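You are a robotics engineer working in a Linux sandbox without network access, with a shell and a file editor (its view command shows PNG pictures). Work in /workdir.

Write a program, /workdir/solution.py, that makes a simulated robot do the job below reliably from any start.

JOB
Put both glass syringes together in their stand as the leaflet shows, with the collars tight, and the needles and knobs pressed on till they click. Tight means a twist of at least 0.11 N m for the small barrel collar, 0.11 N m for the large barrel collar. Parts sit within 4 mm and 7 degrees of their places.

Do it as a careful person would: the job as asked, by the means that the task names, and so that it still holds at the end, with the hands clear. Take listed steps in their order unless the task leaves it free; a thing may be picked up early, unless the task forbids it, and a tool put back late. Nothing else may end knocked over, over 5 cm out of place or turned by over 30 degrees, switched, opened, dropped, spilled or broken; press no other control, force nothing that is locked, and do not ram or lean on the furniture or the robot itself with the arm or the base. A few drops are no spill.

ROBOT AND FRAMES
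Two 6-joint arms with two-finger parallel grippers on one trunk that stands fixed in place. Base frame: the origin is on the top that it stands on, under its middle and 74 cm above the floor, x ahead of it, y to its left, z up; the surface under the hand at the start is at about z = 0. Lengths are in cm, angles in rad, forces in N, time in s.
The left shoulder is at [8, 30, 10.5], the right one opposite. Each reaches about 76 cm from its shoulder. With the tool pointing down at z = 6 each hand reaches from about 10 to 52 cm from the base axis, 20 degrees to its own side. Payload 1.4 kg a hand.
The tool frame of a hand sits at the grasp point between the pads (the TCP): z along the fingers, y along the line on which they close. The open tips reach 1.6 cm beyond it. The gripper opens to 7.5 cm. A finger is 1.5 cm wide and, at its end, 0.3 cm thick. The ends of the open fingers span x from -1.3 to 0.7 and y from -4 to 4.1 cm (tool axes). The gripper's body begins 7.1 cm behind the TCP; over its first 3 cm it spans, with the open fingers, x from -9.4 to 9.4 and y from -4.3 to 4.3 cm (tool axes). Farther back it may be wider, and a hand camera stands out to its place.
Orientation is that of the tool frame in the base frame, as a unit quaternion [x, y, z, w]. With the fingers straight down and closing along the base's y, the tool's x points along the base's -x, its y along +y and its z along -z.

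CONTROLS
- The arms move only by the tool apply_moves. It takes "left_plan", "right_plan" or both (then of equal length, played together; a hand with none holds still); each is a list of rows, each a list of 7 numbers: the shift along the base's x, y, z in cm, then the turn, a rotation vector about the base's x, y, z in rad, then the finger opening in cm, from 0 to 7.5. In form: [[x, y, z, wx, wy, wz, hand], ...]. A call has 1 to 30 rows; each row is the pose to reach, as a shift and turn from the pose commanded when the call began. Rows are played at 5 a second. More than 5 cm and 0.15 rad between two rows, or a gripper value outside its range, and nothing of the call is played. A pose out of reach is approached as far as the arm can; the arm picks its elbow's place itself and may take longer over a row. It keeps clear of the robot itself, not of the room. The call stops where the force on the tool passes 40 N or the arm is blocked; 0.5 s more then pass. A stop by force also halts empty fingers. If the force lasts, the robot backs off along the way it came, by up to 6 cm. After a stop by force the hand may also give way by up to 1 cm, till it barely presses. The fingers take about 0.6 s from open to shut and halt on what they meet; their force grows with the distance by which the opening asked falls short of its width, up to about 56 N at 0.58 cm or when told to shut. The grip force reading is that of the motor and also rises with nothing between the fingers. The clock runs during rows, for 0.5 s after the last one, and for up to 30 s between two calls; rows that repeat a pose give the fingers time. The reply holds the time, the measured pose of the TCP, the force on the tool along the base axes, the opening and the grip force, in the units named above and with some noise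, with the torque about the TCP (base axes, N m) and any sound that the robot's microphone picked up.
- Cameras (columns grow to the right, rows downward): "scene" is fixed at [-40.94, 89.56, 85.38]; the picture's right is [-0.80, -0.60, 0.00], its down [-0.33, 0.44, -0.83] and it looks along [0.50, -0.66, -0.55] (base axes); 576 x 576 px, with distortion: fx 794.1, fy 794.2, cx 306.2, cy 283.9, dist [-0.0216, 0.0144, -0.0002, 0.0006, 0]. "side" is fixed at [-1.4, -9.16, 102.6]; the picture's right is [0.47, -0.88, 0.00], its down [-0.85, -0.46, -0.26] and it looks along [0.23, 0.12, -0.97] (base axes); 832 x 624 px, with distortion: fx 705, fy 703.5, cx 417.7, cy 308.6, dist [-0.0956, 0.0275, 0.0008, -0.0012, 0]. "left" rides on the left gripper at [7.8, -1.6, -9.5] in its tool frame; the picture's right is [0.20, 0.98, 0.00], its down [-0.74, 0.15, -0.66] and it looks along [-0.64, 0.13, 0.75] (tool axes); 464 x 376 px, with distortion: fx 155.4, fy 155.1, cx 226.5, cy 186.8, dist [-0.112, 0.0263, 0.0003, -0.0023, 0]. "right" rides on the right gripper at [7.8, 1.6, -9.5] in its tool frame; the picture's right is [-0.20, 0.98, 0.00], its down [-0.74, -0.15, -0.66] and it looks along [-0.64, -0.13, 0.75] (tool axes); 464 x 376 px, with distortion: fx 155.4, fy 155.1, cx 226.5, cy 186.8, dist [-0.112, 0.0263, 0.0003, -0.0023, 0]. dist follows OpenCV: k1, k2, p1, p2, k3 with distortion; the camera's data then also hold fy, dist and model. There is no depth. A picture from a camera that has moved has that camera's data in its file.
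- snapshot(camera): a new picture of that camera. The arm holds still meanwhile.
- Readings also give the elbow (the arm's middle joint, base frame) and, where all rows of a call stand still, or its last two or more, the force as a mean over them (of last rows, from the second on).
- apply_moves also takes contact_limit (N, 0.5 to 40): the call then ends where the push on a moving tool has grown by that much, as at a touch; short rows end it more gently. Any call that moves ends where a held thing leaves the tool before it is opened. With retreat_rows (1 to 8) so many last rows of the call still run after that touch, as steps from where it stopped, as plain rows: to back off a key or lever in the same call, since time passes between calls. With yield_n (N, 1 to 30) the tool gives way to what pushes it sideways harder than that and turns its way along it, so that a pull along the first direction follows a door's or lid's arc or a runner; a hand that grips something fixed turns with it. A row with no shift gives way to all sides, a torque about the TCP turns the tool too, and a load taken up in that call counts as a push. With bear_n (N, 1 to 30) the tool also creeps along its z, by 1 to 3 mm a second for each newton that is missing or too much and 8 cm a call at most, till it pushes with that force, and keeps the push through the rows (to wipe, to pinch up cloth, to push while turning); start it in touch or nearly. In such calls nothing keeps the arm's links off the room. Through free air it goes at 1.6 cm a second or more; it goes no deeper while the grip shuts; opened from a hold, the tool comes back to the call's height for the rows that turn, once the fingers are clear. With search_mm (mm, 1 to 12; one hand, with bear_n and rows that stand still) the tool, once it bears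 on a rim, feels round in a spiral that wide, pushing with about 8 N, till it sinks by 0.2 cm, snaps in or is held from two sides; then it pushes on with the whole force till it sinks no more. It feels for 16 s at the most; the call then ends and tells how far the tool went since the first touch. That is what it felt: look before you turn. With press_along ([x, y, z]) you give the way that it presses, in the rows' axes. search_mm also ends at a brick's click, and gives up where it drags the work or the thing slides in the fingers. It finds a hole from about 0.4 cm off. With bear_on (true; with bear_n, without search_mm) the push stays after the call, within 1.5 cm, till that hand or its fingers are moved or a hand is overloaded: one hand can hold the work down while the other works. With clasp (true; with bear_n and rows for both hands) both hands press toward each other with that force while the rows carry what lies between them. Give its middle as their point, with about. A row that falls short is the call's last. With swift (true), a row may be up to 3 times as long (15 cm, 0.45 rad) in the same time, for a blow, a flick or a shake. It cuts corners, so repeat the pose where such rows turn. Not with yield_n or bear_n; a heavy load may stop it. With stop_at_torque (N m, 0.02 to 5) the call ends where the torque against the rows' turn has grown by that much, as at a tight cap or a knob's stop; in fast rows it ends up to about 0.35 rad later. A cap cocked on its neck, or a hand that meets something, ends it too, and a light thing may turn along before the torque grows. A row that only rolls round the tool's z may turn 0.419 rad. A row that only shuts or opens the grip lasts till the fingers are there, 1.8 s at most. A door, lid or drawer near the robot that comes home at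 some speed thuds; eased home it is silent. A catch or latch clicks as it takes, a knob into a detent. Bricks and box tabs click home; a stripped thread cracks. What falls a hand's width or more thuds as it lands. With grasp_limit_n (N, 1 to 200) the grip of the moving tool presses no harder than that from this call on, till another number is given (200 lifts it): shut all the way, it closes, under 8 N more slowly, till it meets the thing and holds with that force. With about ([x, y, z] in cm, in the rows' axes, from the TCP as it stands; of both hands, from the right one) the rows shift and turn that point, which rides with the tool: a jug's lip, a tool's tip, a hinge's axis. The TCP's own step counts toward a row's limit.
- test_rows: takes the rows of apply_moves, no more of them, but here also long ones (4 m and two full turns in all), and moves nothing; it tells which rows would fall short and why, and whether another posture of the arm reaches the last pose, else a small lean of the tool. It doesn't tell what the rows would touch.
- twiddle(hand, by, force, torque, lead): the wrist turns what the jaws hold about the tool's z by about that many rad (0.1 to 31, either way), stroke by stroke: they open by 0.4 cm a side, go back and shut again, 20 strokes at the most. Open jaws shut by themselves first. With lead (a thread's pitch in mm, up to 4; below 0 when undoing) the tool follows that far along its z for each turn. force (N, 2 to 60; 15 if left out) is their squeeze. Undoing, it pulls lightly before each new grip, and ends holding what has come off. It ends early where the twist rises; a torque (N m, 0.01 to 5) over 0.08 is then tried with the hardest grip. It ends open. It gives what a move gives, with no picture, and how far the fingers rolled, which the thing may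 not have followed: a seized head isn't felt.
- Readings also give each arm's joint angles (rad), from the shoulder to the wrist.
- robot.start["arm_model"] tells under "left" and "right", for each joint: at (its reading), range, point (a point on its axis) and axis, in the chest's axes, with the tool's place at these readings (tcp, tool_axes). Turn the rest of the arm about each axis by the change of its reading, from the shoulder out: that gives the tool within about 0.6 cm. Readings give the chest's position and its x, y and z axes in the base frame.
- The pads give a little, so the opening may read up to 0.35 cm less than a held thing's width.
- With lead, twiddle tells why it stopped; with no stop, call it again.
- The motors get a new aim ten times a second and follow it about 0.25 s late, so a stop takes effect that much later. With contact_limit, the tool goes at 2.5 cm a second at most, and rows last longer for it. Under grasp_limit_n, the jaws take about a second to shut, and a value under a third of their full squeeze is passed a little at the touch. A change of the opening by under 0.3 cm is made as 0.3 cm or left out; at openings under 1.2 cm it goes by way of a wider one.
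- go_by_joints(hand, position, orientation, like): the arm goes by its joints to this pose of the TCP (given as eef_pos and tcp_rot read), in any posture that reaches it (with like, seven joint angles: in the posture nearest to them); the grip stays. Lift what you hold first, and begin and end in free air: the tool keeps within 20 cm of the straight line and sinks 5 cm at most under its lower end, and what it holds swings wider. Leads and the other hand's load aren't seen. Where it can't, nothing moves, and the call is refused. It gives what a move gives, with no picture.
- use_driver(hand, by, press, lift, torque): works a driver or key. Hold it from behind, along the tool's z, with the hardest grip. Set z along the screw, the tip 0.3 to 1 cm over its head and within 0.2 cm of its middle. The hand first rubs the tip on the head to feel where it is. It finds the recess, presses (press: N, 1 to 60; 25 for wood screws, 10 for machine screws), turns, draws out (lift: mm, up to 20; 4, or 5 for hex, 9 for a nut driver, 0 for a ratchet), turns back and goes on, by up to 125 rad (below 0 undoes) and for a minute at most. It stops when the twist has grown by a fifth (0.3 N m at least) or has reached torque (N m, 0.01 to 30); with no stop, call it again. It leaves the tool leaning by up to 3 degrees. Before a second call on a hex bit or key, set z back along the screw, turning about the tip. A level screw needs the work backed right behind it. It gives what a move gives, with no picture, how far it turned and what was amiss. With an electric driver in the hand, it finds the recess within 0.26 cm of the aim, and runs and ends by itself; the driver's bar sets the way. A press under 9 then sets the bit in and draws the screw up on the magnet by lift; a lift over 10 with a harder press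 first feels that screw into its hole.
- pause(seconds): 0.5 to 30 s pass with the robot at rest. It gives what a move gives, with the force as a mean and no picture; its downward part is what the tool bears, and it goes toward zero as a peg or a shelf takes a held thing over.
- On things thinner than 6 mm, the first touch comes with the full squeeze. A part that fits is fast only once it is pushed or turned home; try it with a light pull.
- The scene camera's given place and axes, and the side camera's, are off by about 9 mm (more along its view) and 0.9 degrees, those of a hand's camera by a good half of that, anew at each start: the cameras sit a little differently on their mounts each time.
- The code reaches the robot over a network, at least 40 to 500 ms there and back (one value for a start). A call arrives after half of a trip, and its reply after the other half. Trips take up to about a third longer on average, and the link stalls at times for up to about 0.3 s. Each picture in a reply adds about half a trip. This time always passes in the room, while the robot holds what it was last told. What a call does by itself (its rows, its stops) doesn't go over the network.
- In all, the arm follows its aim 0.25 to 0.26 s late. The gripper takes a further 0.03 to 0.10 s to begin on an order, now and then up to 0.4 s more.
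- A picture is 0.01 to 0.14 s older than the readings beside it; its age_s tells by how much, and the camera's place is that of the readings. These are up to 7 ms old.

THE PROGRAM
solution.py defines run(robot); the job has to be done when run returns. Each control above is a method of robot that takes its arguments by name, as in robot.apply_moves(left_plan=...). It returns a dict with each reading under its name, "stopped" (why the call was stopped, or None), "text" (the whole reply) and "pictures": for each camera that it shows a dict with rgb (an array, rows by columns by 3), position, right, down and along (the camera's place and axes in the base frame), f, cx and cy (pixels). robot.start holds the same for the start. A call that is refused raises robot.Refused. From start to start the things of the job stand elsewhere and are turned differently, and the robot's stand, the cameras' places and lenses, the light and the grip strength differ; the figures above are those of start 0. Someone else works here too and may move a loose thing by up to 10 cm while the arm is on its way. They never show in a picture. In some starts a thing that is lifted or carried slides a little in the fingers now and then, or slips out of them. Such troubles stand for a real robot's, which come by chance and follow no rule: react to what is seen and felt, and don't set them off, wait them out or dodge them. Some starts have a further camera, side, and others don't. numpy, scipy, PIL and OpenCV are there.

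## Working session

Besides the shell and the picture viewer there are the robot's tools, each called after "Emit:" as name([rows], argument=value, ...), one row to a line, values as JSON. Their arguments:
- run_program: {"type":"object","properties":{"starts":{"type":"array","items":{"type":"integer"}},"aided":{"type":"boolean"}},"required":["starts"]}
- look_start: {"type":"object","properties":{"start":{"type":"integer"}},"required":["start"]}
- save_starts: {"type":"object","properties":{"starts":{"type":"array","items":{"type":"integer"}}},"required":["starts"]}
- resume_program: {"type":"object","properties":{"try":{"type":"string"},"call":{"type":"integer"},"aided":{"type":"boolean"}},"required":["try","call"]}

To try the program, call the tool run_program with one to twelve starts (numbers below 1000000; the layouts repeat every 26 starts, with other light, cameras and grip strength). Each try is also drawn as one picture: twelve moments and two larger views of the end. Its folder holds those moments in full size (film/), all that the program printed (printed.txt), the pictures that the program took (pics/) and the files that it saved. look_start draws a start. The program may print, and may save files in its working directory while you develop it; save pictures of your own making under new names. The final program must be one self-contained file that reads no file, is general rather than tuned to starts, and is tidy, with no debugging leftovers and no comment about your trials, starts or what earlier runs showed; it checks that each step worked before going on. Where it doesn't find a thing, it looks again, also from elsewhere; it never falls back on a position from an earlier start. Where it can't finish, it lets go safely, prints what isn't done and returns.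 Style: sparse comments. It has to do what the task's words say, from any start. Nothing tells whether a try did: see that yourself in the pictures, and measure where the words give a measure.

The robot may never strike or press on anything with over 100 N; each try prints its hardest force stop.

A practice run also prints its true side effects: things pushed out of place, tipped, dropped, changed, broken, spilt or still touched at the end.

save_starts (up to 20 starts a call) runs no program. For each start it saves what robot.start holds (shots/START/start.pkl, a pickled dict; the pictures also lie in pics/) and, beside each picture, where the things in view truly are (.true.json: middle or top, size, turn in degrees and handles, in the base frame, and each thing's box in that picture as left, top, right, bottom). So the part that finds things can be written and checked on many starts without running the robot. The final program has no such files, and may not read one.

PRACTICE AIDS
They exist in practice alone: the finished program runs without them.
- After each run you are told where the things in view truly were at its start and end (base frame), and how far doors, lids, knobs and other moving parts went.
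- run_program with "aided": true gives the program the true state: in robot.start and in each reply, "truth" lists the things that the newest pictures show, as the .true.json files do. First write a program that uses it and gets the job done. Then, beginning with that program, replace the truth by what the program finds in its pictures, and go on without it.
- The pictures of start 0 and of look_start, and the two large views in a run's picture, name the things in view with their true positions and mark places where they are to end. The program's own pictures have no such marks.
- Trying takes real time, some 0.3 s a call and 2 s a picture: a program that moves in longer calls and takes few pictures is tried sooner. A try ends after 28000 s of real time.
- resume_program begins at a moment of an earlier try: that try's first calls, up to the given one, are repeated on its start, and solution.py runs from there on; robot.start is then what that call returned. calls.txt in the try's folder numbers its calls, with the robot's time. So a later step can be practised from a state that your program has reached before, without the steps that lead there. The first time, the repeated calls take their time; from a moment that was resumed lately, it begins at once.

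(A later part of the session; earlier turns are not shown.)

```bash
cd /workdir; ls; ls runs dev; cat dev/base.py; cat solution.py | head -150
```

```text
dev
pics
runs
shots
solution.py
start0
v
dev:
__pycache__
base.py
cam.py
coll.py
edge.py
feas1.py
feas2.py
fit1.py
fit2.py
kin.py
lg.py
mont.py
t1.py
truth.py

runs:
003_start5
004_start4
005_start4
006_start4
007_start13
007_start25
007_start4
import numpy as np, math, pickle, time, cv2
from scipy.spatial.transform import Rotation as Rot
np.set_printoptions(precision=3,suppress=True,linewidth=200)
Z=np.array([0,0,1.0]); D=math.pi/180
def rv(v): return cv2.Rodrigues(np.asarray(v,float))[0]
def logR(R): return Rot.from_matrix(R).as_rotvec()
def unit(v): return np.asarray(v,float)/np.linalg.norm(v)
def Rx(a): c,s=math.cos(a),math.sin(a); return np.array([[1,0,0],[0,c,-s],[0,s,c]])
def Ry(a): c,s=math.cos(a),math.sin(a); return np.array([[c,0,s],[0,1,0],[-s,0,c]])
def Rz(a): c,s=math.cos(a),math.sin(a); return np.array([[c,-s,0],[s,c,0],[0,0,1]])
R0=np.diag([-1.,1,-1])
def ori(phi,th): return Rz(phi)@Ry(-th)@R0
L1,L2,L3,OFF=26.403,25.224,7.398,0.2402
TOOL=np.array([4.4,0,16.631])
SG={'left':1,'right':-1}
LO={'left':np.array([-3.019,-1.536,.035,-1.536,-1.536,-2.059]),'right':np.array([-2.583,-1.536,.035,-1.536,-1.536,-2.059])}
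HI={'left':np.array([2.583,2.059,3.054,1.536,1.536,2.059]),'right':np.array([3.019,2.059,3.054,1.536,1.536,2.059])}
def canon(h,j):
    s=SG[h]; return np.array([-s*j[0],j[1],j[3],j[4],s*(j[5]-math.pi/2),s*j[6]])
def chain(h,q):
    A=Rz(q[0]);b=np.array([6,30*SG[h],10.5])
    p2=b+A@[2,0,0]
    p3=p2+A@Ry(q[1])@[0,0,L1]
    p4=p3+A@Ry(q[1]+q[2]-OFF)@[0,0,L2]
    B=A@Ry(q[1]+q[2]+q[3]-math.pi)
    w=p4+B@[0,0,-L3]
    R=B@Rx(q[4])@Rz(q[5])@R0
    return p2,p3,p4,w,w+R@TOOL,R,B
def fk(h,q):
    c=chain(h,q);return c[4],c[5]
def ik(h,p,R):
    w=p-R@TOOL-np.array([6,30*SG[h],10.5])
    psi=math.atan2(w[1],w[0]);M=Rz(-psi)@R@R0
    b=math.asin(max(-1,min(1,-M[1,2])));a=math.atan2(M[0,2],M[2,2]);c=math.atan2(M[1,0],M[1,1])
    r=math.hypot(w[0],w[1])-2+L3*math.sin(a);z=w[2]+L3*math.cos(a)
    k=(r*r+z*z-L1*L1-L2*L2)/(2*L1*L2)
    if abs(k)>1: return None
    e=math.acos(k);q2=math.atan2(r,z)-math.atan2(L2*math.sin(e),L1+L2*k);q3=e+OFF
    return np.array([psi,q2,q3,a+math.pi-q2-q3,b,c])
def margin(h,q):
    return -9 if q is None else min((q-LO[h]).min(),(HI[h]-q).min())
class Rig:
    def __init__(s,robot):
        s.r=robot;s.last=robot.start;s.log=[];s.open={h:robot.start.get(h+'_opening',7.5) for h in SG};s.n=0
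        s.open={h:7.5 if v>7.3 else 0.0 for h,v in s.open.items()}
        s.tr={}
        s.note(robot.start)
    def note(s,r):
        s.truth=r.get('truth')
    def thing(s,name,near=None):
        c=[t for t in s.truth if name in t['name']]
        if near is not None: c.sort(key=lambda t:np.linalg.norm(np.array(t['centre'][:2])-near[:2]))
        return c[0]
    def C(s,name,near=None): return np.array(s.thing(name,near)['centre'])
    def call(s,name,**k):
        r=getattr(s.r,name)(**k);s.n+=1;s.note(r)
        if 'left_eef_pos' in r: s.last=r
        s.log.append((name,k,{a:b for a,b in r.items() if a!='text'}))
        extra=[l for l in r['text'].split('\n') if not l.startswith(('t:','left_','right_','chest','taken','left joints allow','right joints allow'))]
        if extra: print('  [%d] %s'%(s.n,' | '.join(extra)))
        return r
    def pose(s,h): return np.array(s.last[h+'_eef_pos']),Rot.from_quat(s.last[h+'_tcp_rot']).as_matrix()
    def q(s,h): return canon(h,s.last[h+'_joint angles'])
    def F(s,h): return np.array(s.last[h+'_ft_force'])
    def rows(s,h,poses,op=None):
        p0,R0_=s.pose(h);op=s.open[h] if op is None else op
        return [[*map(float,p-p0),*map(float,logR(R@R0_.T)),float(op)] for p,R in poses]
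    def path(s,h,p,R,joint=True,step=4.0,rstep=0.13):
        p0,Ra=s.pose(h);w=logR(R@Ra.T)
        n=max(1,int(math.ceil(max(np.linalg.norm(p-p0)/step,np.linalg.norm(w)/rstep))))
        if not joint: return [(p0+(p-p0)*t,rv(w*t)@Ra) for t in np.arange(1,n+1)/n]
        q0=ik(h,p0,Ra);q1=ik(h,p,R)
        assert margin(h,q1)>0,(h,p,q1)
        while True:
            P=[fk(h,q0+(q1-q0)*t) for t in np.arange(n+1)/n]
            if all(np.linalg.norm(a[0]-b[0])<=step and np.linalg.norm(logR(a[1]@b[1].T))<=rstep for a,b in zip(P,P[1:])): return P[1:]
            n+=1
    def go(s,h,p,R,joint=True,step=4.0,hold=1,**k):
        p=np.asarray(p,float)
        while True:
            P=s.path(h,p,R,joint,step)
            last=len(P)+hold<=30
            P=(P+[P[-1]]*hold) if last else P[:25]
            r=s.call('apply_moves',**{h+'_plan':s.rows(h,P)},**k)
            if last or r['stopped']: return r
    def rel(s,h,d,w=(0,0,0),n=1,hold=1,**k):
        rows=[[*(np.array(d)*t).tolist(),*(np.array(w)*t).tolist(),s.open[h]] for t in list(np.arange(1,n+1)/n)+[1]*hold]
        return s.call('apply_moves',**{h+'_plan':rows},**k)
    def grip(s,h,op,**k):
        s.open[h]=float(op);return s.call('apply_moves',**{h+'_plan':[[0,0,0,0,0,0,float(op)]]},**k)
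    def snap(s,cam,tag=''):
        r=s.call('snapshot',camera=cam);pic=r['pictures'][cam]
        pic['state']={k:v for k,v in s.last.items() if k not in('text','pictures','arm_model')};pic['tag']=tag;pic['cam']=cam;pic['truth']=r.get('truth')
        return pic
    def save(s): pickle.dump(s.log,open('log.pkl','wb'))
import sys; sys.path.insert(0,'/workdir/dev')
from coll import *
from cam import Cam
def az(h,p): return math.atan2(p[1]-30*SG[h],p[0]-6)
def run(robot):
    g=Rig(robot);rng=np.random.default_rng(1)
    T=g.truth;S,leaf=world_from(T);W=World(S,leaf);C=g.C('stand')
    def park(h): g.go(h,[24,46*SG[h],24],ori(SG[h]*30*D,30*D))
    try:
        for h in SG: g.go(h,[32,30*SG[h],24],ori(0,30*D));park(h)
        for h in SG:
            n=0
            for op in(7.5,4,2,0): g.grip(h,op);g.snap(h,'grip')
            g.go(h,[28,20*SG[h],26],ori(-SG[h]*20*D,30*D))
            while n<32:
                p=np.r_[rng.uniform(15,48),SG[h]*rng.uniform(-12,32),rng.uniform(5,28)]
                phi=math.atan2(C[1]-p[1],C[0]-p[0]) if np.linalg.norm(C[:2]-p[:2])>8 else az(h,p)
                R=ori(phi+rng.uniform(-30,30)*D,rng.uniform(0,65)*D);q=ik(h,p,R)
                if margin(h,q)<.1: continue
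                q0=g.q(h)
                if any(W.dist(spheres(h,q0+(q-q0)*t,0)).min()<(2.5 if t>.15 else 1) or selfclear(h,q0+(q-q0)*t,0)<1.5 for t in np.linspace(.05,1,20)): continue
                c=p+R@[7.8,0,-9.5];d=unit(C-c)@R@np.array([-.64,0,.75])
                if d<.8 or np.linalg.norm(C-c)>32 or (C-c)@R@[-.76,0,-.65]>0: continue
                g.go(h,p,R,hold=3);g.snap(h,'cal');n+=1
                print(h,n,g.pose(h)[0]-p,g.q(h)-q)
            p,R=g.pose(h);g.go(h,[p[0],p[1],26],ori(az(h,p),35*D));park(h)
    finally: g.save()
```

```bash
cd /workdir; cat dev/cam.py dev/edge.py dev/coll.py dev/truth.py dev/lg.py dev/fit1.py
```

```text
from base import *
class Cam:
    def __init__(s,pic):
        s.p=np.array(pic['position'],float);R=np.array([pic['right'],pic['down'],pic['along']],float).T
        u,_,v=np.linalg.svd(R);s.R=u@v
        s.f=np.array([pic['f'],pic.get('fy',pic['f'])]);s.c=np.array([pic['cx'],pic['cy']]);s.k=np.array(pic.get('dist',np.zeros(5)),float)
        s.rgb=pic['rgb'];s.h,s.w=s.rgb.shape[:2]
    def pix(s,X):
        z=np.maximum(X[...,2],1e-3);x=X[...,0]/z;y=X[...,1]/z;r=np.minimum(x*x+y*y,9);k1,k2,p1,p2,k3=s.k
        g=1+r*(k1+r*(k2+r*k3))
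        return np.stack([x*g+2*p1*x*y+p2*(r+2*x*x),y*g+p1*(r+2*y*y)+2*p2*x*y],-1)*s.f+s.c
    def proj(s,P): return s.pix((np.asarray(P,float)-s.p)@s.R)
    def ray(s,uv):
        uv=np.asarray(uv,float);x=(uv-s.c)/s.f;X=np.concatenate([x,np.ones(x.shape[:-1]+(1,))],-1)
        for _ in range(25): X[...,:2]+=0.7*(uv-s.pix(X))/s.f
        d=X@s.R.T;return d/np.linalg.norm(d,axis=-1,keepdims=True)
def ortho(c,o,ex,ey,xr,yr,res=30,grid=1,gam=1):
    xs=np.arange(xr[0],xr[1],1/res);ys=np.arange(yr[1],yr[0],-1/res)
    P=o+xs[None,:,None]*ex+ys[:,None,None]*ey
    uv=c.proj(P).astype(np.float32)
    im=cv2.remap(np.ascontiguousarray(c.rgb[...,::-1]),uv[...,0],uv[...,1],cv2.INTER_CUBIC)
    im=(255*(im/255.)**gam).astype(np.uint8)
    if grid:
        for x in range(int(xr[0]),int(xr[1])+1,grid):
            for y in range(int(yr[0]),int(yr[1])+1,grid):
                cv2.circle(im,(int((x-xr[0])*res),int((yr[1]-y)*res)),2 if x%5==0 and y%5==0 else 1,(0,0,255) if x==0 or y==0 else (0,255,255),-1)
    return im
from cam import *
# solids: ('box',x,y,z0,z1,hx,hy,yaw) / ('cyl',x,y,z0,z1,r) / ('hole',x,y,z,r)
def place(solids,x,y,yaw):
    c,s=math.cos(yaw),math.sin(yaw);o=[]
    for k in solids:
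        t=(k[0],x+c*k[1]-s*k[2],y+s*k[1]+c*k[2])+tuple(k[3:])
        o.append(t[:7]+(t[7]+yaw,) if k[0]=='box' else t)
    return o
def outline(solids,eye,ds=0.5,ref=None):
    P=[];T=[];ok=[]
    def line(a,b,vis,n):
        t=(np.arange(n)+.5)/n;P.append(a+np.outer(t,b-a));T.append(np.tile(unit(b-a),(n,1)));ok.append(np.full(n,vis))
    def circle(x,y,z,r,n,vis):
        a=np.arange(n)*2*np.pi/n;N=np.c_[np.cos(a),np.sin(a),0*a]
        p=N*r+[x,y,z];P.append(p);T.append(np.c_[-N[:,1],N[:,0],0*a]);ok.append(vis|(((eye-p)*N).sum(1)>0))
    for i,k in enumerate(solids):
        kr=k if ref is None else ref[i]
        if k[0]=='box':
            A=Rz(k[7]);c=np.array([k[1],k[2],(k[3]+k[4])/2]);h=np.array([k[5],k[6],(k[4]-k[3])/2]);e=A.T@(eye-c)
            hr=np.array([kr[5],kr[6],(kr[4]-kr[3])/2])
            for a in range(3):
                b,d=(a+1)%3,(a+2)%3
                for sb in(-1,1):
                    for sd in(-1,1):
                        v=np.zeros(3);v[b]=sb*h[b];v[d]=sd*h[d];u=np.zeros(3);u[a]=max(h[a]-.2,.01)
                        line(c+A@(v-u),c+A@(v+u),sb*e[b]>h[b] or sd*e[d]>h[d],max(1,int(2*hr[a]/ds)))
        elif k[0]=='cyl':
            _,x,y,z0,z1,r=k;d=eye[:2]-[x,y];L=np.linalg.norm(d);n=max(12,int(2*np.pi*kr[5]/ds*1.5))
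            for sg in(-1,1):
                a=math.atan2(d[1],d[0])+sg*math.acos(min(1,r/L));p=np.array([x+r*math.cos(a),y+r*math.sin(a),0])
                line(p+Z*z0,p+Z*z1,L>r,max(2,int((kr[4]-kr[3])/ds*1.5)))
            circle(x,y,z1,r,n,eye[2]>z1);circle(x,y,z0,r,n,eye[2]<z0)
        else:
            _,x,y,z,r=k;circle(x,y,z,r,max(12,int(2*np.pi*kr[4]/ds*1.5)),True);ok[-1]&=eye[2]>z
    return np.vstack(P),np.vstack(T),np.concatenate(ok)
def hidden(P,eye,solids,eps=0.04):
    d=eye-P;hid=np.zeros(len(P),bool);dz=np.where(abs(d[:,2])<1e-9,1e-9,d[:,2])
    for k in solids:
        if k[0]=='hole': continue
        a,b=(k[3]+eps-P[:,2])/dz,(k[4]-eps-P[:,2])/dz;t0=np.maximum(np.minimum(a,b),0);t1=np.minimum(np.maximum(a,b),1)
        o=P[:,:2]-k[1:3]
        if k[0]=='box':
            A=Rz(k[7])[:2,:2];o=o@A;e=d[:,:2]@A;e=np.where(abs(e)<1e-9,1e-9,e);h=np.array(k[5:7])-eps
            a,b=(-h-o)/e,(h-o)/e;t0=np.maximum(t0,np.minimum(a,b).max(1));t1=np.minimum(t1,np.maximum(a,b).min(1))
        else:
            e=d[:,:2];A=(e*e).sum(1)+1e-12;B=(o*e).sum(1);q=B*B-A*((o*o).sum(1)-(k[5]-eps)**2);s=np.sqrt(np.maximum(q,0))
            t0=np.maximum(t0,(-B-s)/A);t1=np.minimum(t1,(-B+s)/A)
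        hid|=t1>t0
    return hid
def prep(c):
    if not hasattr(c,'im'):
        im=cv2.GaussianBlur(c.rgb.astype(np.float32),(0,0),0.6);c.im=im
    return c.im
def profile(c,uv,n,R,step=0.5):
    im=prep(c);off=np.arange(-R-1,R+1.01,step);t=np.c_[-n[:,1],n[:,0]];S=0
    for k in(-1,0,1):
        m=(uv[:,None]+k*t[:,None]+off[None,:,None]*n[:,None]).astype(np.float32)
        S=S+cv2.remap(im,m[...,0],m[...,1],cv2.INTER_CUBIC,borderMode=cv2.BORDER_REPLICATE)/3
    return off,S
def peaks(c,uv,n,R,K=4):
    off,S=profile(c,uv,n,R)
    G=S[:,2:]-S[:,:-2];G=np.sqrt((G*G).mean(2)+2*G.var(2));off=off[1:-1]
    a,b,d=G[:,:-2],G[:,1:-1],G[:,2:];pk=(b>a)&(b>=d)
    pos=off[1:-1]+0.25*(a-d)/np.minimum(a-2*b+d,-1e-6)
    st=np.where(pk,b,0);idx=np.argsort(-st,1)[:,:K]
    return np.take_along_axis(pos,idx,1),np.take_along_axis(st,idx,1)
def normals(c,P,T):
    uv=c.proj(P);t=c.proj(P+0.02*T)-uv;t/=np.linalg.norm(t,axis=1,keepdims=True)+1e-9
    return uv,np.c_[-t[:,1],t[:,0]]
def inview(c,P,uv,m=4):
    X=(P-c.p)@c.R
    return (X[:,2]>1)&(X[:,2]>0.4*np.linalg.norm(X,axis=1))&(uv[:,0]>m)&(uv[:,0]<c.w-m)&(uv[:,1]>m)&(uv[:,1]<c.h-m)
def draw(c,P,sc=3,col=(0,0,255),im=None,gam=1):
    if im is None: im=cv2.resize((255*(c.rgb[...,::-1]/255.)**gam).astype(np.uint8),None,fx=sc,fy=sc,interpolation=cv2.INTER_CUBIC)
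    for u in c.proj(P): cv2.circle(im,tuple(np.round(((u+.5)*sc-.5)*8).astype(int).tolist()),7,col,-1,cv2.LINE_AA,3)
    return im
from base import *
from edge import place
def stand_solids():
    return [('box',0,0,0,1.3,11,5,0),('box',0,0,9.2,9.6,10.5,2.25,0),('cyl',9.2,0,1.3,9.2,.6),('cyl',-9.2,0,1.3,9.2,.6),('cyl',-5,0,9.6,11.8,1.9),('cyl',5,0,9.6,11.8,1.9)]
def finger_pts():
    prof=[(1.6,-1.0,.25,.3),(1.0,-1.5,.3,.4),(0,-2.4,.5,.6),(-1,-3.3,.7,.95),(-2,-4.2,.85,1.3),(-3,-5.3,1.05,1.65),(-4,-6.8,1.25,2.0),(-5,-9.0,1.45,2.3),(-6,-9.2,1.6,2.3),(-7,-9.2,1.6,2.3)]
    P=[]
    for z,a,b,t in prof:
        for x in np.linspace(a,b,2+int((b-a)/2.2)): P+=[(x,0,z,0),(x,t,z,0)]
    return np.array(P)
FING=finger_pts()
def hand_spheres(h,w):
    s=SG[h];f=FING+[0,w/2,0,0]
    body=[(x,y,-8.4,1.0) for x in np.linspace(-8.4,0.2,5) for y in np.linspace(-3.9,3.9,5)]
    body+=[(-4.4,0,z,3.0) for z in(-11,-13,-15,-17)]+[(-8,0,-10.3,1.5)]
    body+=[(8.5,-1.75*s,-10.3,1.9)]+[(x,-1.75*s*(x+4.4)/13,-11.3,.6) for x in(0,2,4,6)]
    return np.vstack([f,f*[1,-1,1,1],body])
def spheres(h,q,w):
    p2,p3,p4,W,p,R,B=chain(h,q);H=hand_spheres(h,w);a5=B[:,0]
    A=[(*(W+a5*d),3.3) for d in(5.5,7.5)]+[(*p4,3.9),(*((p4+W)/2+a5*3.5),2.6),(*p3,4.8)]
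    fore=Rz(q[0])@Ry(q[1]+q[2]);e=p3+fore@[-6,0,0]
    A+=[(*(e+(p4-e)*t),3.2+1.2*(t<.2)) for t in np.linspace(.1,.85,6)]+[(*(p2+(p3-p2)*t),3.4) for t in np.linspace(.25,.88,6)]
    return np.vstack([np.c_[H[:,:3]@R.T+p,H[:,3]],A])
class World:
    def __init__(s,solids,leaf=None):
        b=np.array([k[1:] for k in solids if k[0]=='box']).reshape(-1,7);c=np.array([k[1:] for k in solids if k[0]=='cyl']).reshape(-1,5)
        s.xy=np.r_[b[:,:2],c[:,:2]];z=np.r_[b[:,2:4],c[:,2:4]];s.zc=z.mean(1);s.zh=(z[:,1]-z[:,0])/2
        s.h=np.r_[b[:,4:6],np.zeros((len(c),2))];s.r=np.r_[np.zeros(len(b)),c[:,4]];a=np.r_[b[:,6],np.zeros(len(c))];s.c=np.cos(a);s.s=np.sin(a);s.leaf=leaf
    def dist(s,S):
        dx=S[:,:1]-s.xy[:,0];dy=S[:,1:2]-s.xy[:,1]
        u=abs(dx*s.c+dy*s.s)-s.h[:,0];v=abs(dy*s.c-dx*s.s)-s.h[:,1]
        a=np.hypot(np.maximum(u,0),np.maximum(v,0))+np.minimum(np.maximum(u,v),0)-s.r;b=abs(S[:,2:3]-s.zc)-s.zh
        d=np.hypot(np.maximum(a,0),np.maximum(b,0))+np.minimum(np.maximum(a,b),0)
        d=np.minimum(d.min(1),S[:,2])
        if s.leaf is not None:
            x,y,a=s.leaf;o=S[:,:2]-[x,y];u=o@[-math.sin(a),math.cos(a)];v=o@[math.cos(a),math.sin(a)]
            d=np.minimum(d,np.max([abs(v)-21,S[:,2]-26.5,-((u+9.65)*.866-S[:,2]*.5),-9.65-u],0))
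        return d-S[:,3]
def world_from(T,skip=()):
    S=[('cyl',-1,0,0,6,5.5),('cyl',-2,0,0,70,2.5),('cyl',6,30,0,13,4.5),('cyl',6,-30,0,13,4.5)];leaf=None
    for t in T:
        if any(t is k for k in skip): continue
        x,y=t['centre'][:2];a=t['yaw']*D;n=t['name']
        if 'stand' in n: S+=place(stand_solids(),x,y,a)
        elif 'block' in n: S+=[('box',x,y,0,t['size'][2],t['size'][0]/2,t['size'][1]/2,a)]
        elif 'leaflet' in n: leaf=(x,y,a)
        else: S+=[('cyl',x,y,*t['foot_top_z'],.3 if 'plunger' in n else t['size'][0]/2)]
    return S,leaf
def selfclear(h,q,w):
    S=spheres(h,q,w);A=S[-6:];H=S[:-17]
    return (np.linalg.norm(H[:,None,:3]-A[:,:3],axis=2)-H[:,3:]-A[:,3]).min()
import json,glob,pickle,numpy as np
def truth(s):
    out={}
    for f in sorted(glob.glob(f'/workdir/shots/{s}/pics/*.true.json')):
        for t in json.load(open(f))['things']:
            out[(t['name'],tuple(t['centre']))]=t
    return list(out.values())
def start(s): return pickle.load(open(f'/workdir/shots/{s}/start.pkl','rb'))
import pickle,sys,glob,cv2,numpy as np
sys.path.insert(0,'/workdir/dev')
from mont import mont
def rundir(n): return glob.glob('/workdir/runs/%03d_*'%int(n))[0]
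def load(n): return pickle.load(open(rundir(n)+'/log.pkl','rb'))
def pics(n):
    out=[]
    for i,(name,k,r) in enumerate(load(n)):
        if name=='snapshot':
            p=r['pictures'][k['camera']];p['i']=i+1;out.append(p)
    return out
def bgr(p,flip=True):
    im=np.ascontiguousarray(p['rgb'][...,::-1])
    return np.ascontiguousarray(im[::-1,::-1]) if flip and p['cam'] in('left','right') else im
if __name__=='__main__':
    P=pics(sys.argv[1])
    if len(sys.argv)==2:
        for k,p in enumerate(P): print(k,p['i'],p['cam'],p['tag'])
    else:
        sel=eval('np.r_[%s]'%sys.argv[2]);sc=float(sys.argv[3]);cols=int(sys.argv[4])
        mont([bgr(P[k]) for k in sel],'/workdir/v/a.png',cols,sc,['%d:%d %s'%(k,P[k]['i'],P[k]['tag']) for k in sel])
import sys;sys.path.insert(0,'/workdir/dev')
from lg import *
from edge import *
from truth import truth
G=dict(bx=11,by=5,bz=1.2,tx=10.5,ty=2,t0=9.3,t1=9.8,px=9,pr=.6,sx=5,r1=1.55,r2=1.75,h1=1.05,h2=1.25,k1=1.1,k2=1.3)
def stand(G):
    return [('box',0,0,0,G['bz'],G['bx'],G['by'],0),('box',0,0,G['t0'],G['t1'],G['tx'],G['ty'],0),('cyl',G['px'],0,G['bz'],G['t0'],G['pr']),('cyl',-G['px'],0,G['bz'],G['t0'],G['pr']),
     ('cyl',-G['sx'],0,G['t1'],11.8,G['r1']),('cyl',G['sx'],0,G['t1'],11.8,G['r2']),('hole',-G['sx'],0,11.8,G['h1']),('hole',G['sx'],0,11.8,G['h2'])]
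def scene(G,T):
    S=[]
    for t in T:
        x,y=t['centre'][:2];a=t['yaw']*D
        if 'stand' in t['name']: S+=place(stand(G),x,y,a)
        if 'block' in t['name']: S+=place([('box',0,0,0,t['size'][2],t['size'][0]/2,t['size'][1]/2,0)],x,y,a)
    return S
def gmask(c):
    g=cv2.GaussianBlur(c.rgb.max(2),(0,0),1)<62
    n,l=cv2.connectedComponents(g.astype(np.uint8));m=(l==l[-3,c.w//2])&g
    return cv2.dilate(m.astype(np.uint8),np.ones((7,7)))>0
def moved(c,d):
    import copy;o=copy.copy(c);o.p=c.p+d[:3];o.R=rv(d[3:])@c.R;return o
def samples(c,S):
    P,T,ok=outline(S,c.p);ok&=~hidden(P,c.p,S);uv,n=normals(c,P,T);ok&=inview(c,P,uv)
    i=np.clip(uv.round().astype(int),0,[c.w-1,c.h-1]);ok&=~c.mask[i[:,1],i[:,0]]
    return P[ok],uv[ok],n[ok],ok
def assign(pos,st,r,sig):
    w=np.minimum(st,25)/25*(st>3)*np.exp(-.5*((pos-r[:,None])/sig)**2);s=w.sum(1)
    return (w*pos).sum(1)/(s+1e-9),s/(s+0.15)
def fit(c,S):
    prep(c);c0=c
    P,uv,n,_=samples(c,S)
    gx=cv2.Sobel(cv2.GaussianBlur(c.im,(0,0),1.2),-1,1,0)/8;gy=cv2.Sobel(cv2.GaussianBlur(c.im,(0,0),1.2),-1,0,1)/8
    best=(-1,)
    for a in np.arange(-7,7.1,1):
      for b in np.arange(-7,7.1,1):
       for e in (-4,-2,0,2,4):
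        d=np.r_[0,0,0,c.R@[a*D,b*D,e*D]];u=np.clip(moved(c,d).proj(P).round().astype(int),0,[c.w-1,c.h-1])
        g=gx[u[:,1],u[:,0]]*n[:,:1]+gy[u[:,1],u[:,0]]*n[:,1:];s=np.minimum(np.abs(g).mean(1),10).sum()
        if s>best[0]: best=(s,d)
    c=moved(c,best[1])
    for R,sigs in((10,(5,4,3,2.5)),(6,(2.5,2,1.5,1.2)),(3,(1,.8,.7,.7))):
        P,uv,n,_=samples(c,S);pos,st=peaks(c,uv,n,R)
        J=np.array([((moved(c,e*1e-3).proj(P)-uv)*n).sum(1)*1e3 for e in np.eye(6)]).T;d=np.zeros(6)
        for sig in np.repeat(sigs,3):
            y,w=assign(pos,st,J@d,sig);d=np.linalg.solve(J.T@(J*w[:,None])+np.diag([1,1,1,100,100,100])*sig**2,J.T@(w*y))
        c=moved(c,d)
    c.q=w.mean();c.rms=math.sqrt((w*(y-J@d)**2).sum()/w.sum())
    return c
if __name__=='__main__':
    T=truth(4);S=scene(G,T);ims=[];out=[]
    for p in pics(5)+pics(6):
        if p['tag']!='stand': continue
        c0=Cam(p);c0.mask=gmask(c0);c=fit(c0,S);out.append(c)
        print(p['cam'],p['i'],c.p-c0.p,logR(c.R@c0.R.T)/D,'%.2f %.2f'%(c.q,c.rms))
        ims.append(draw(c,samples(c,S)[0])[::-1,::-1])
    pickle.dump(out,open('v/cams.pkl','wb'))
    mont([ims[i][300:] for i in(1,3,5,8)],'v/a.png',2,.7)
```

```bash
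cd /workdir; ls -la runs/007_* ; ls start0/pics; cat dev/mont.py; python3 dev/lg.py 5; python3 dev/lg.py 6; cat runs/006_start4/printed.txt | head -40
```

```text
runs/007_start13:
total 20
drwxr-xr-x 4 agent agent 4096 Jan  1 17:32 .
drwxr-xr-x 9 agent agent 4096 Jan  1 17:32 ..
drwxr-xr-x 2 agent agent 4096 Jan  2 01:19 .link
drwxr-xr-x 2 agent agent 4096 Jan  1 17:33 pics
-rw-r--r-- 1 agent agent    0 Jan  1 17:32 printed.txt
-rw-r--r-- 1 agent agent 1448 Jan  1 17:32 solution.py

runs/007_start25:
total 24
drwxr-xr-x 4 agent agent 4096 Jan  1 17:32 .
drwxr-xr-x 9 agent agent 4096 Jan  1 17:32 ..
drwxr-xr-x 2 agent agent 4096 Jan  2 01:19 .link
drwxr-xr-x 2 agent agent 4096 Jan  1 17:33 pics
-rw-r--r-- 1 agent agent  335 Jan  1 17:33 printed.txt
-rw-r--r-- 1 agent agent 1448 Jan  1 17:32 solution.py

runs/007_start4:
total 20
drwxr-xr-x 4 agent agent 4096 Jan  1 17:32 .
drwxr-xr-x 9 agent agent 4096 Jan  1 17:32 ..
drwxr-xr-x 2 agent agent 4096 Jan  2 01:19 .link
drwxr-xr-x 2 agent agent 4096 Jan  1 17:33 pics
-rw-r--r-- 1 agent agent    0 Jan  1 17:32 printed.txt
-rw-r--r-- 1 agent agent 1448 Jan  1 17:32 solution.py
000_left.json
000_left.png
000_right.json
000_right.png
000_scene.json
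000_scene.png
000_side.json
000_side.png
import cv2,sys,numpy as np,os
def mont(files,out,cols,scale=1.0,labels=None):
    ims=[]
    for i,f in enumerate(files):
        im=cv2.imread(f) if isinstance(f,str) else f
        if im is None: continue
        im=cv2.resize(im,None,fx=scale,fy=scale,interpolation=cv2.INTER_AREA if scale<1 else cv2.INTER_CUBIC)
        if labels: cv2.putText(im,str(labels[i]),(4,18),0,0.6,(0,255,255),2)
        ims.append(im)
    h=max(i.shape[0] for i in ims);w=max(i.shape[1] for i in ims)
    rows=(len(ims)+cols-1)//cols
    o=np.zeros((rows*h,cols*w,3),np.uint8)
    for k,im in enumerate(ims):
        o[k//cols*h:k//cols*h+im.shape[0],k%cols*w:k%cols*w+im.shape[1]]=im
    cv2.imwrite(out,o)
0 2 left survey
1 4 right survey
2 7 right leftgrip
3 9 right leftgrip
4 10 left closed
5 11 side 
6 12 scene 
7 14 right leftgrip
8 16 right leftgrip
9 19 left stand
10 21 left stand
11 23 left stand
12 25 left stand
13 28 left large syringe barrel
14 30 left large syringe barrel
15 34 left small syringe barrel
16 36 left small syringe barrel
17 40 left needle
18 42 left needle
19 47 right large syringe plunger
20 49 right large syringe plunger
21 53 right small barrel collar
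22 55 right small barrel collar
23 59 right large barrel collar
24 61 right large barrel collar
25 65 right knob
26 67 right knob
0 6 right leftgrip
1 7 side 
2 8 scene 
3 10 right leftgrip
4 12 right leftgrip
5 14 right leftgrip
6 16 right leftfront
7 17 side 
8 19 right leftfront
9 24 right stand
10 26 right stand
11 28 right stand
12 30 right stand
13 32 right stand
14 34 right stand
15 36 right stand
16 38 right stand
  [13] left hand out of reach, approached as far as the arm can: row 2 (row 2: the arm would meet the other arm; short by 1.1 cm and 0.087 rad)
```

View /workdir/start0/pics/000_scene.png

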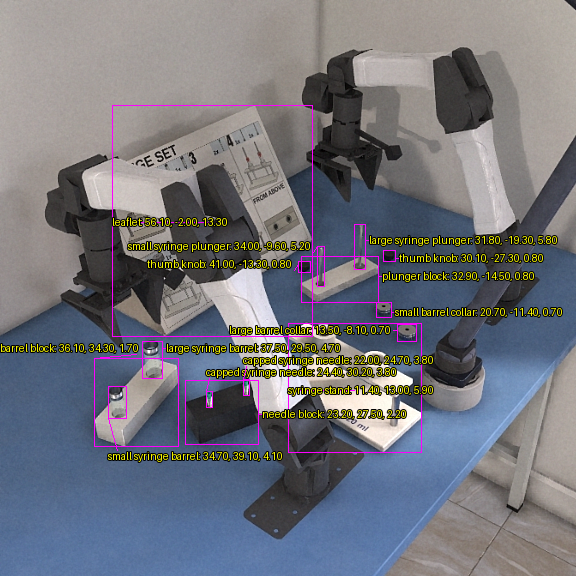

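```bash
cd /workdir; python3 dev/lg.py 5 "0,1,9,10,11,12,13,14,17,19,21,25" 1.0 4; ls v | head -50
```

```text
a.png
b.png
c.png
cams.pkl
```

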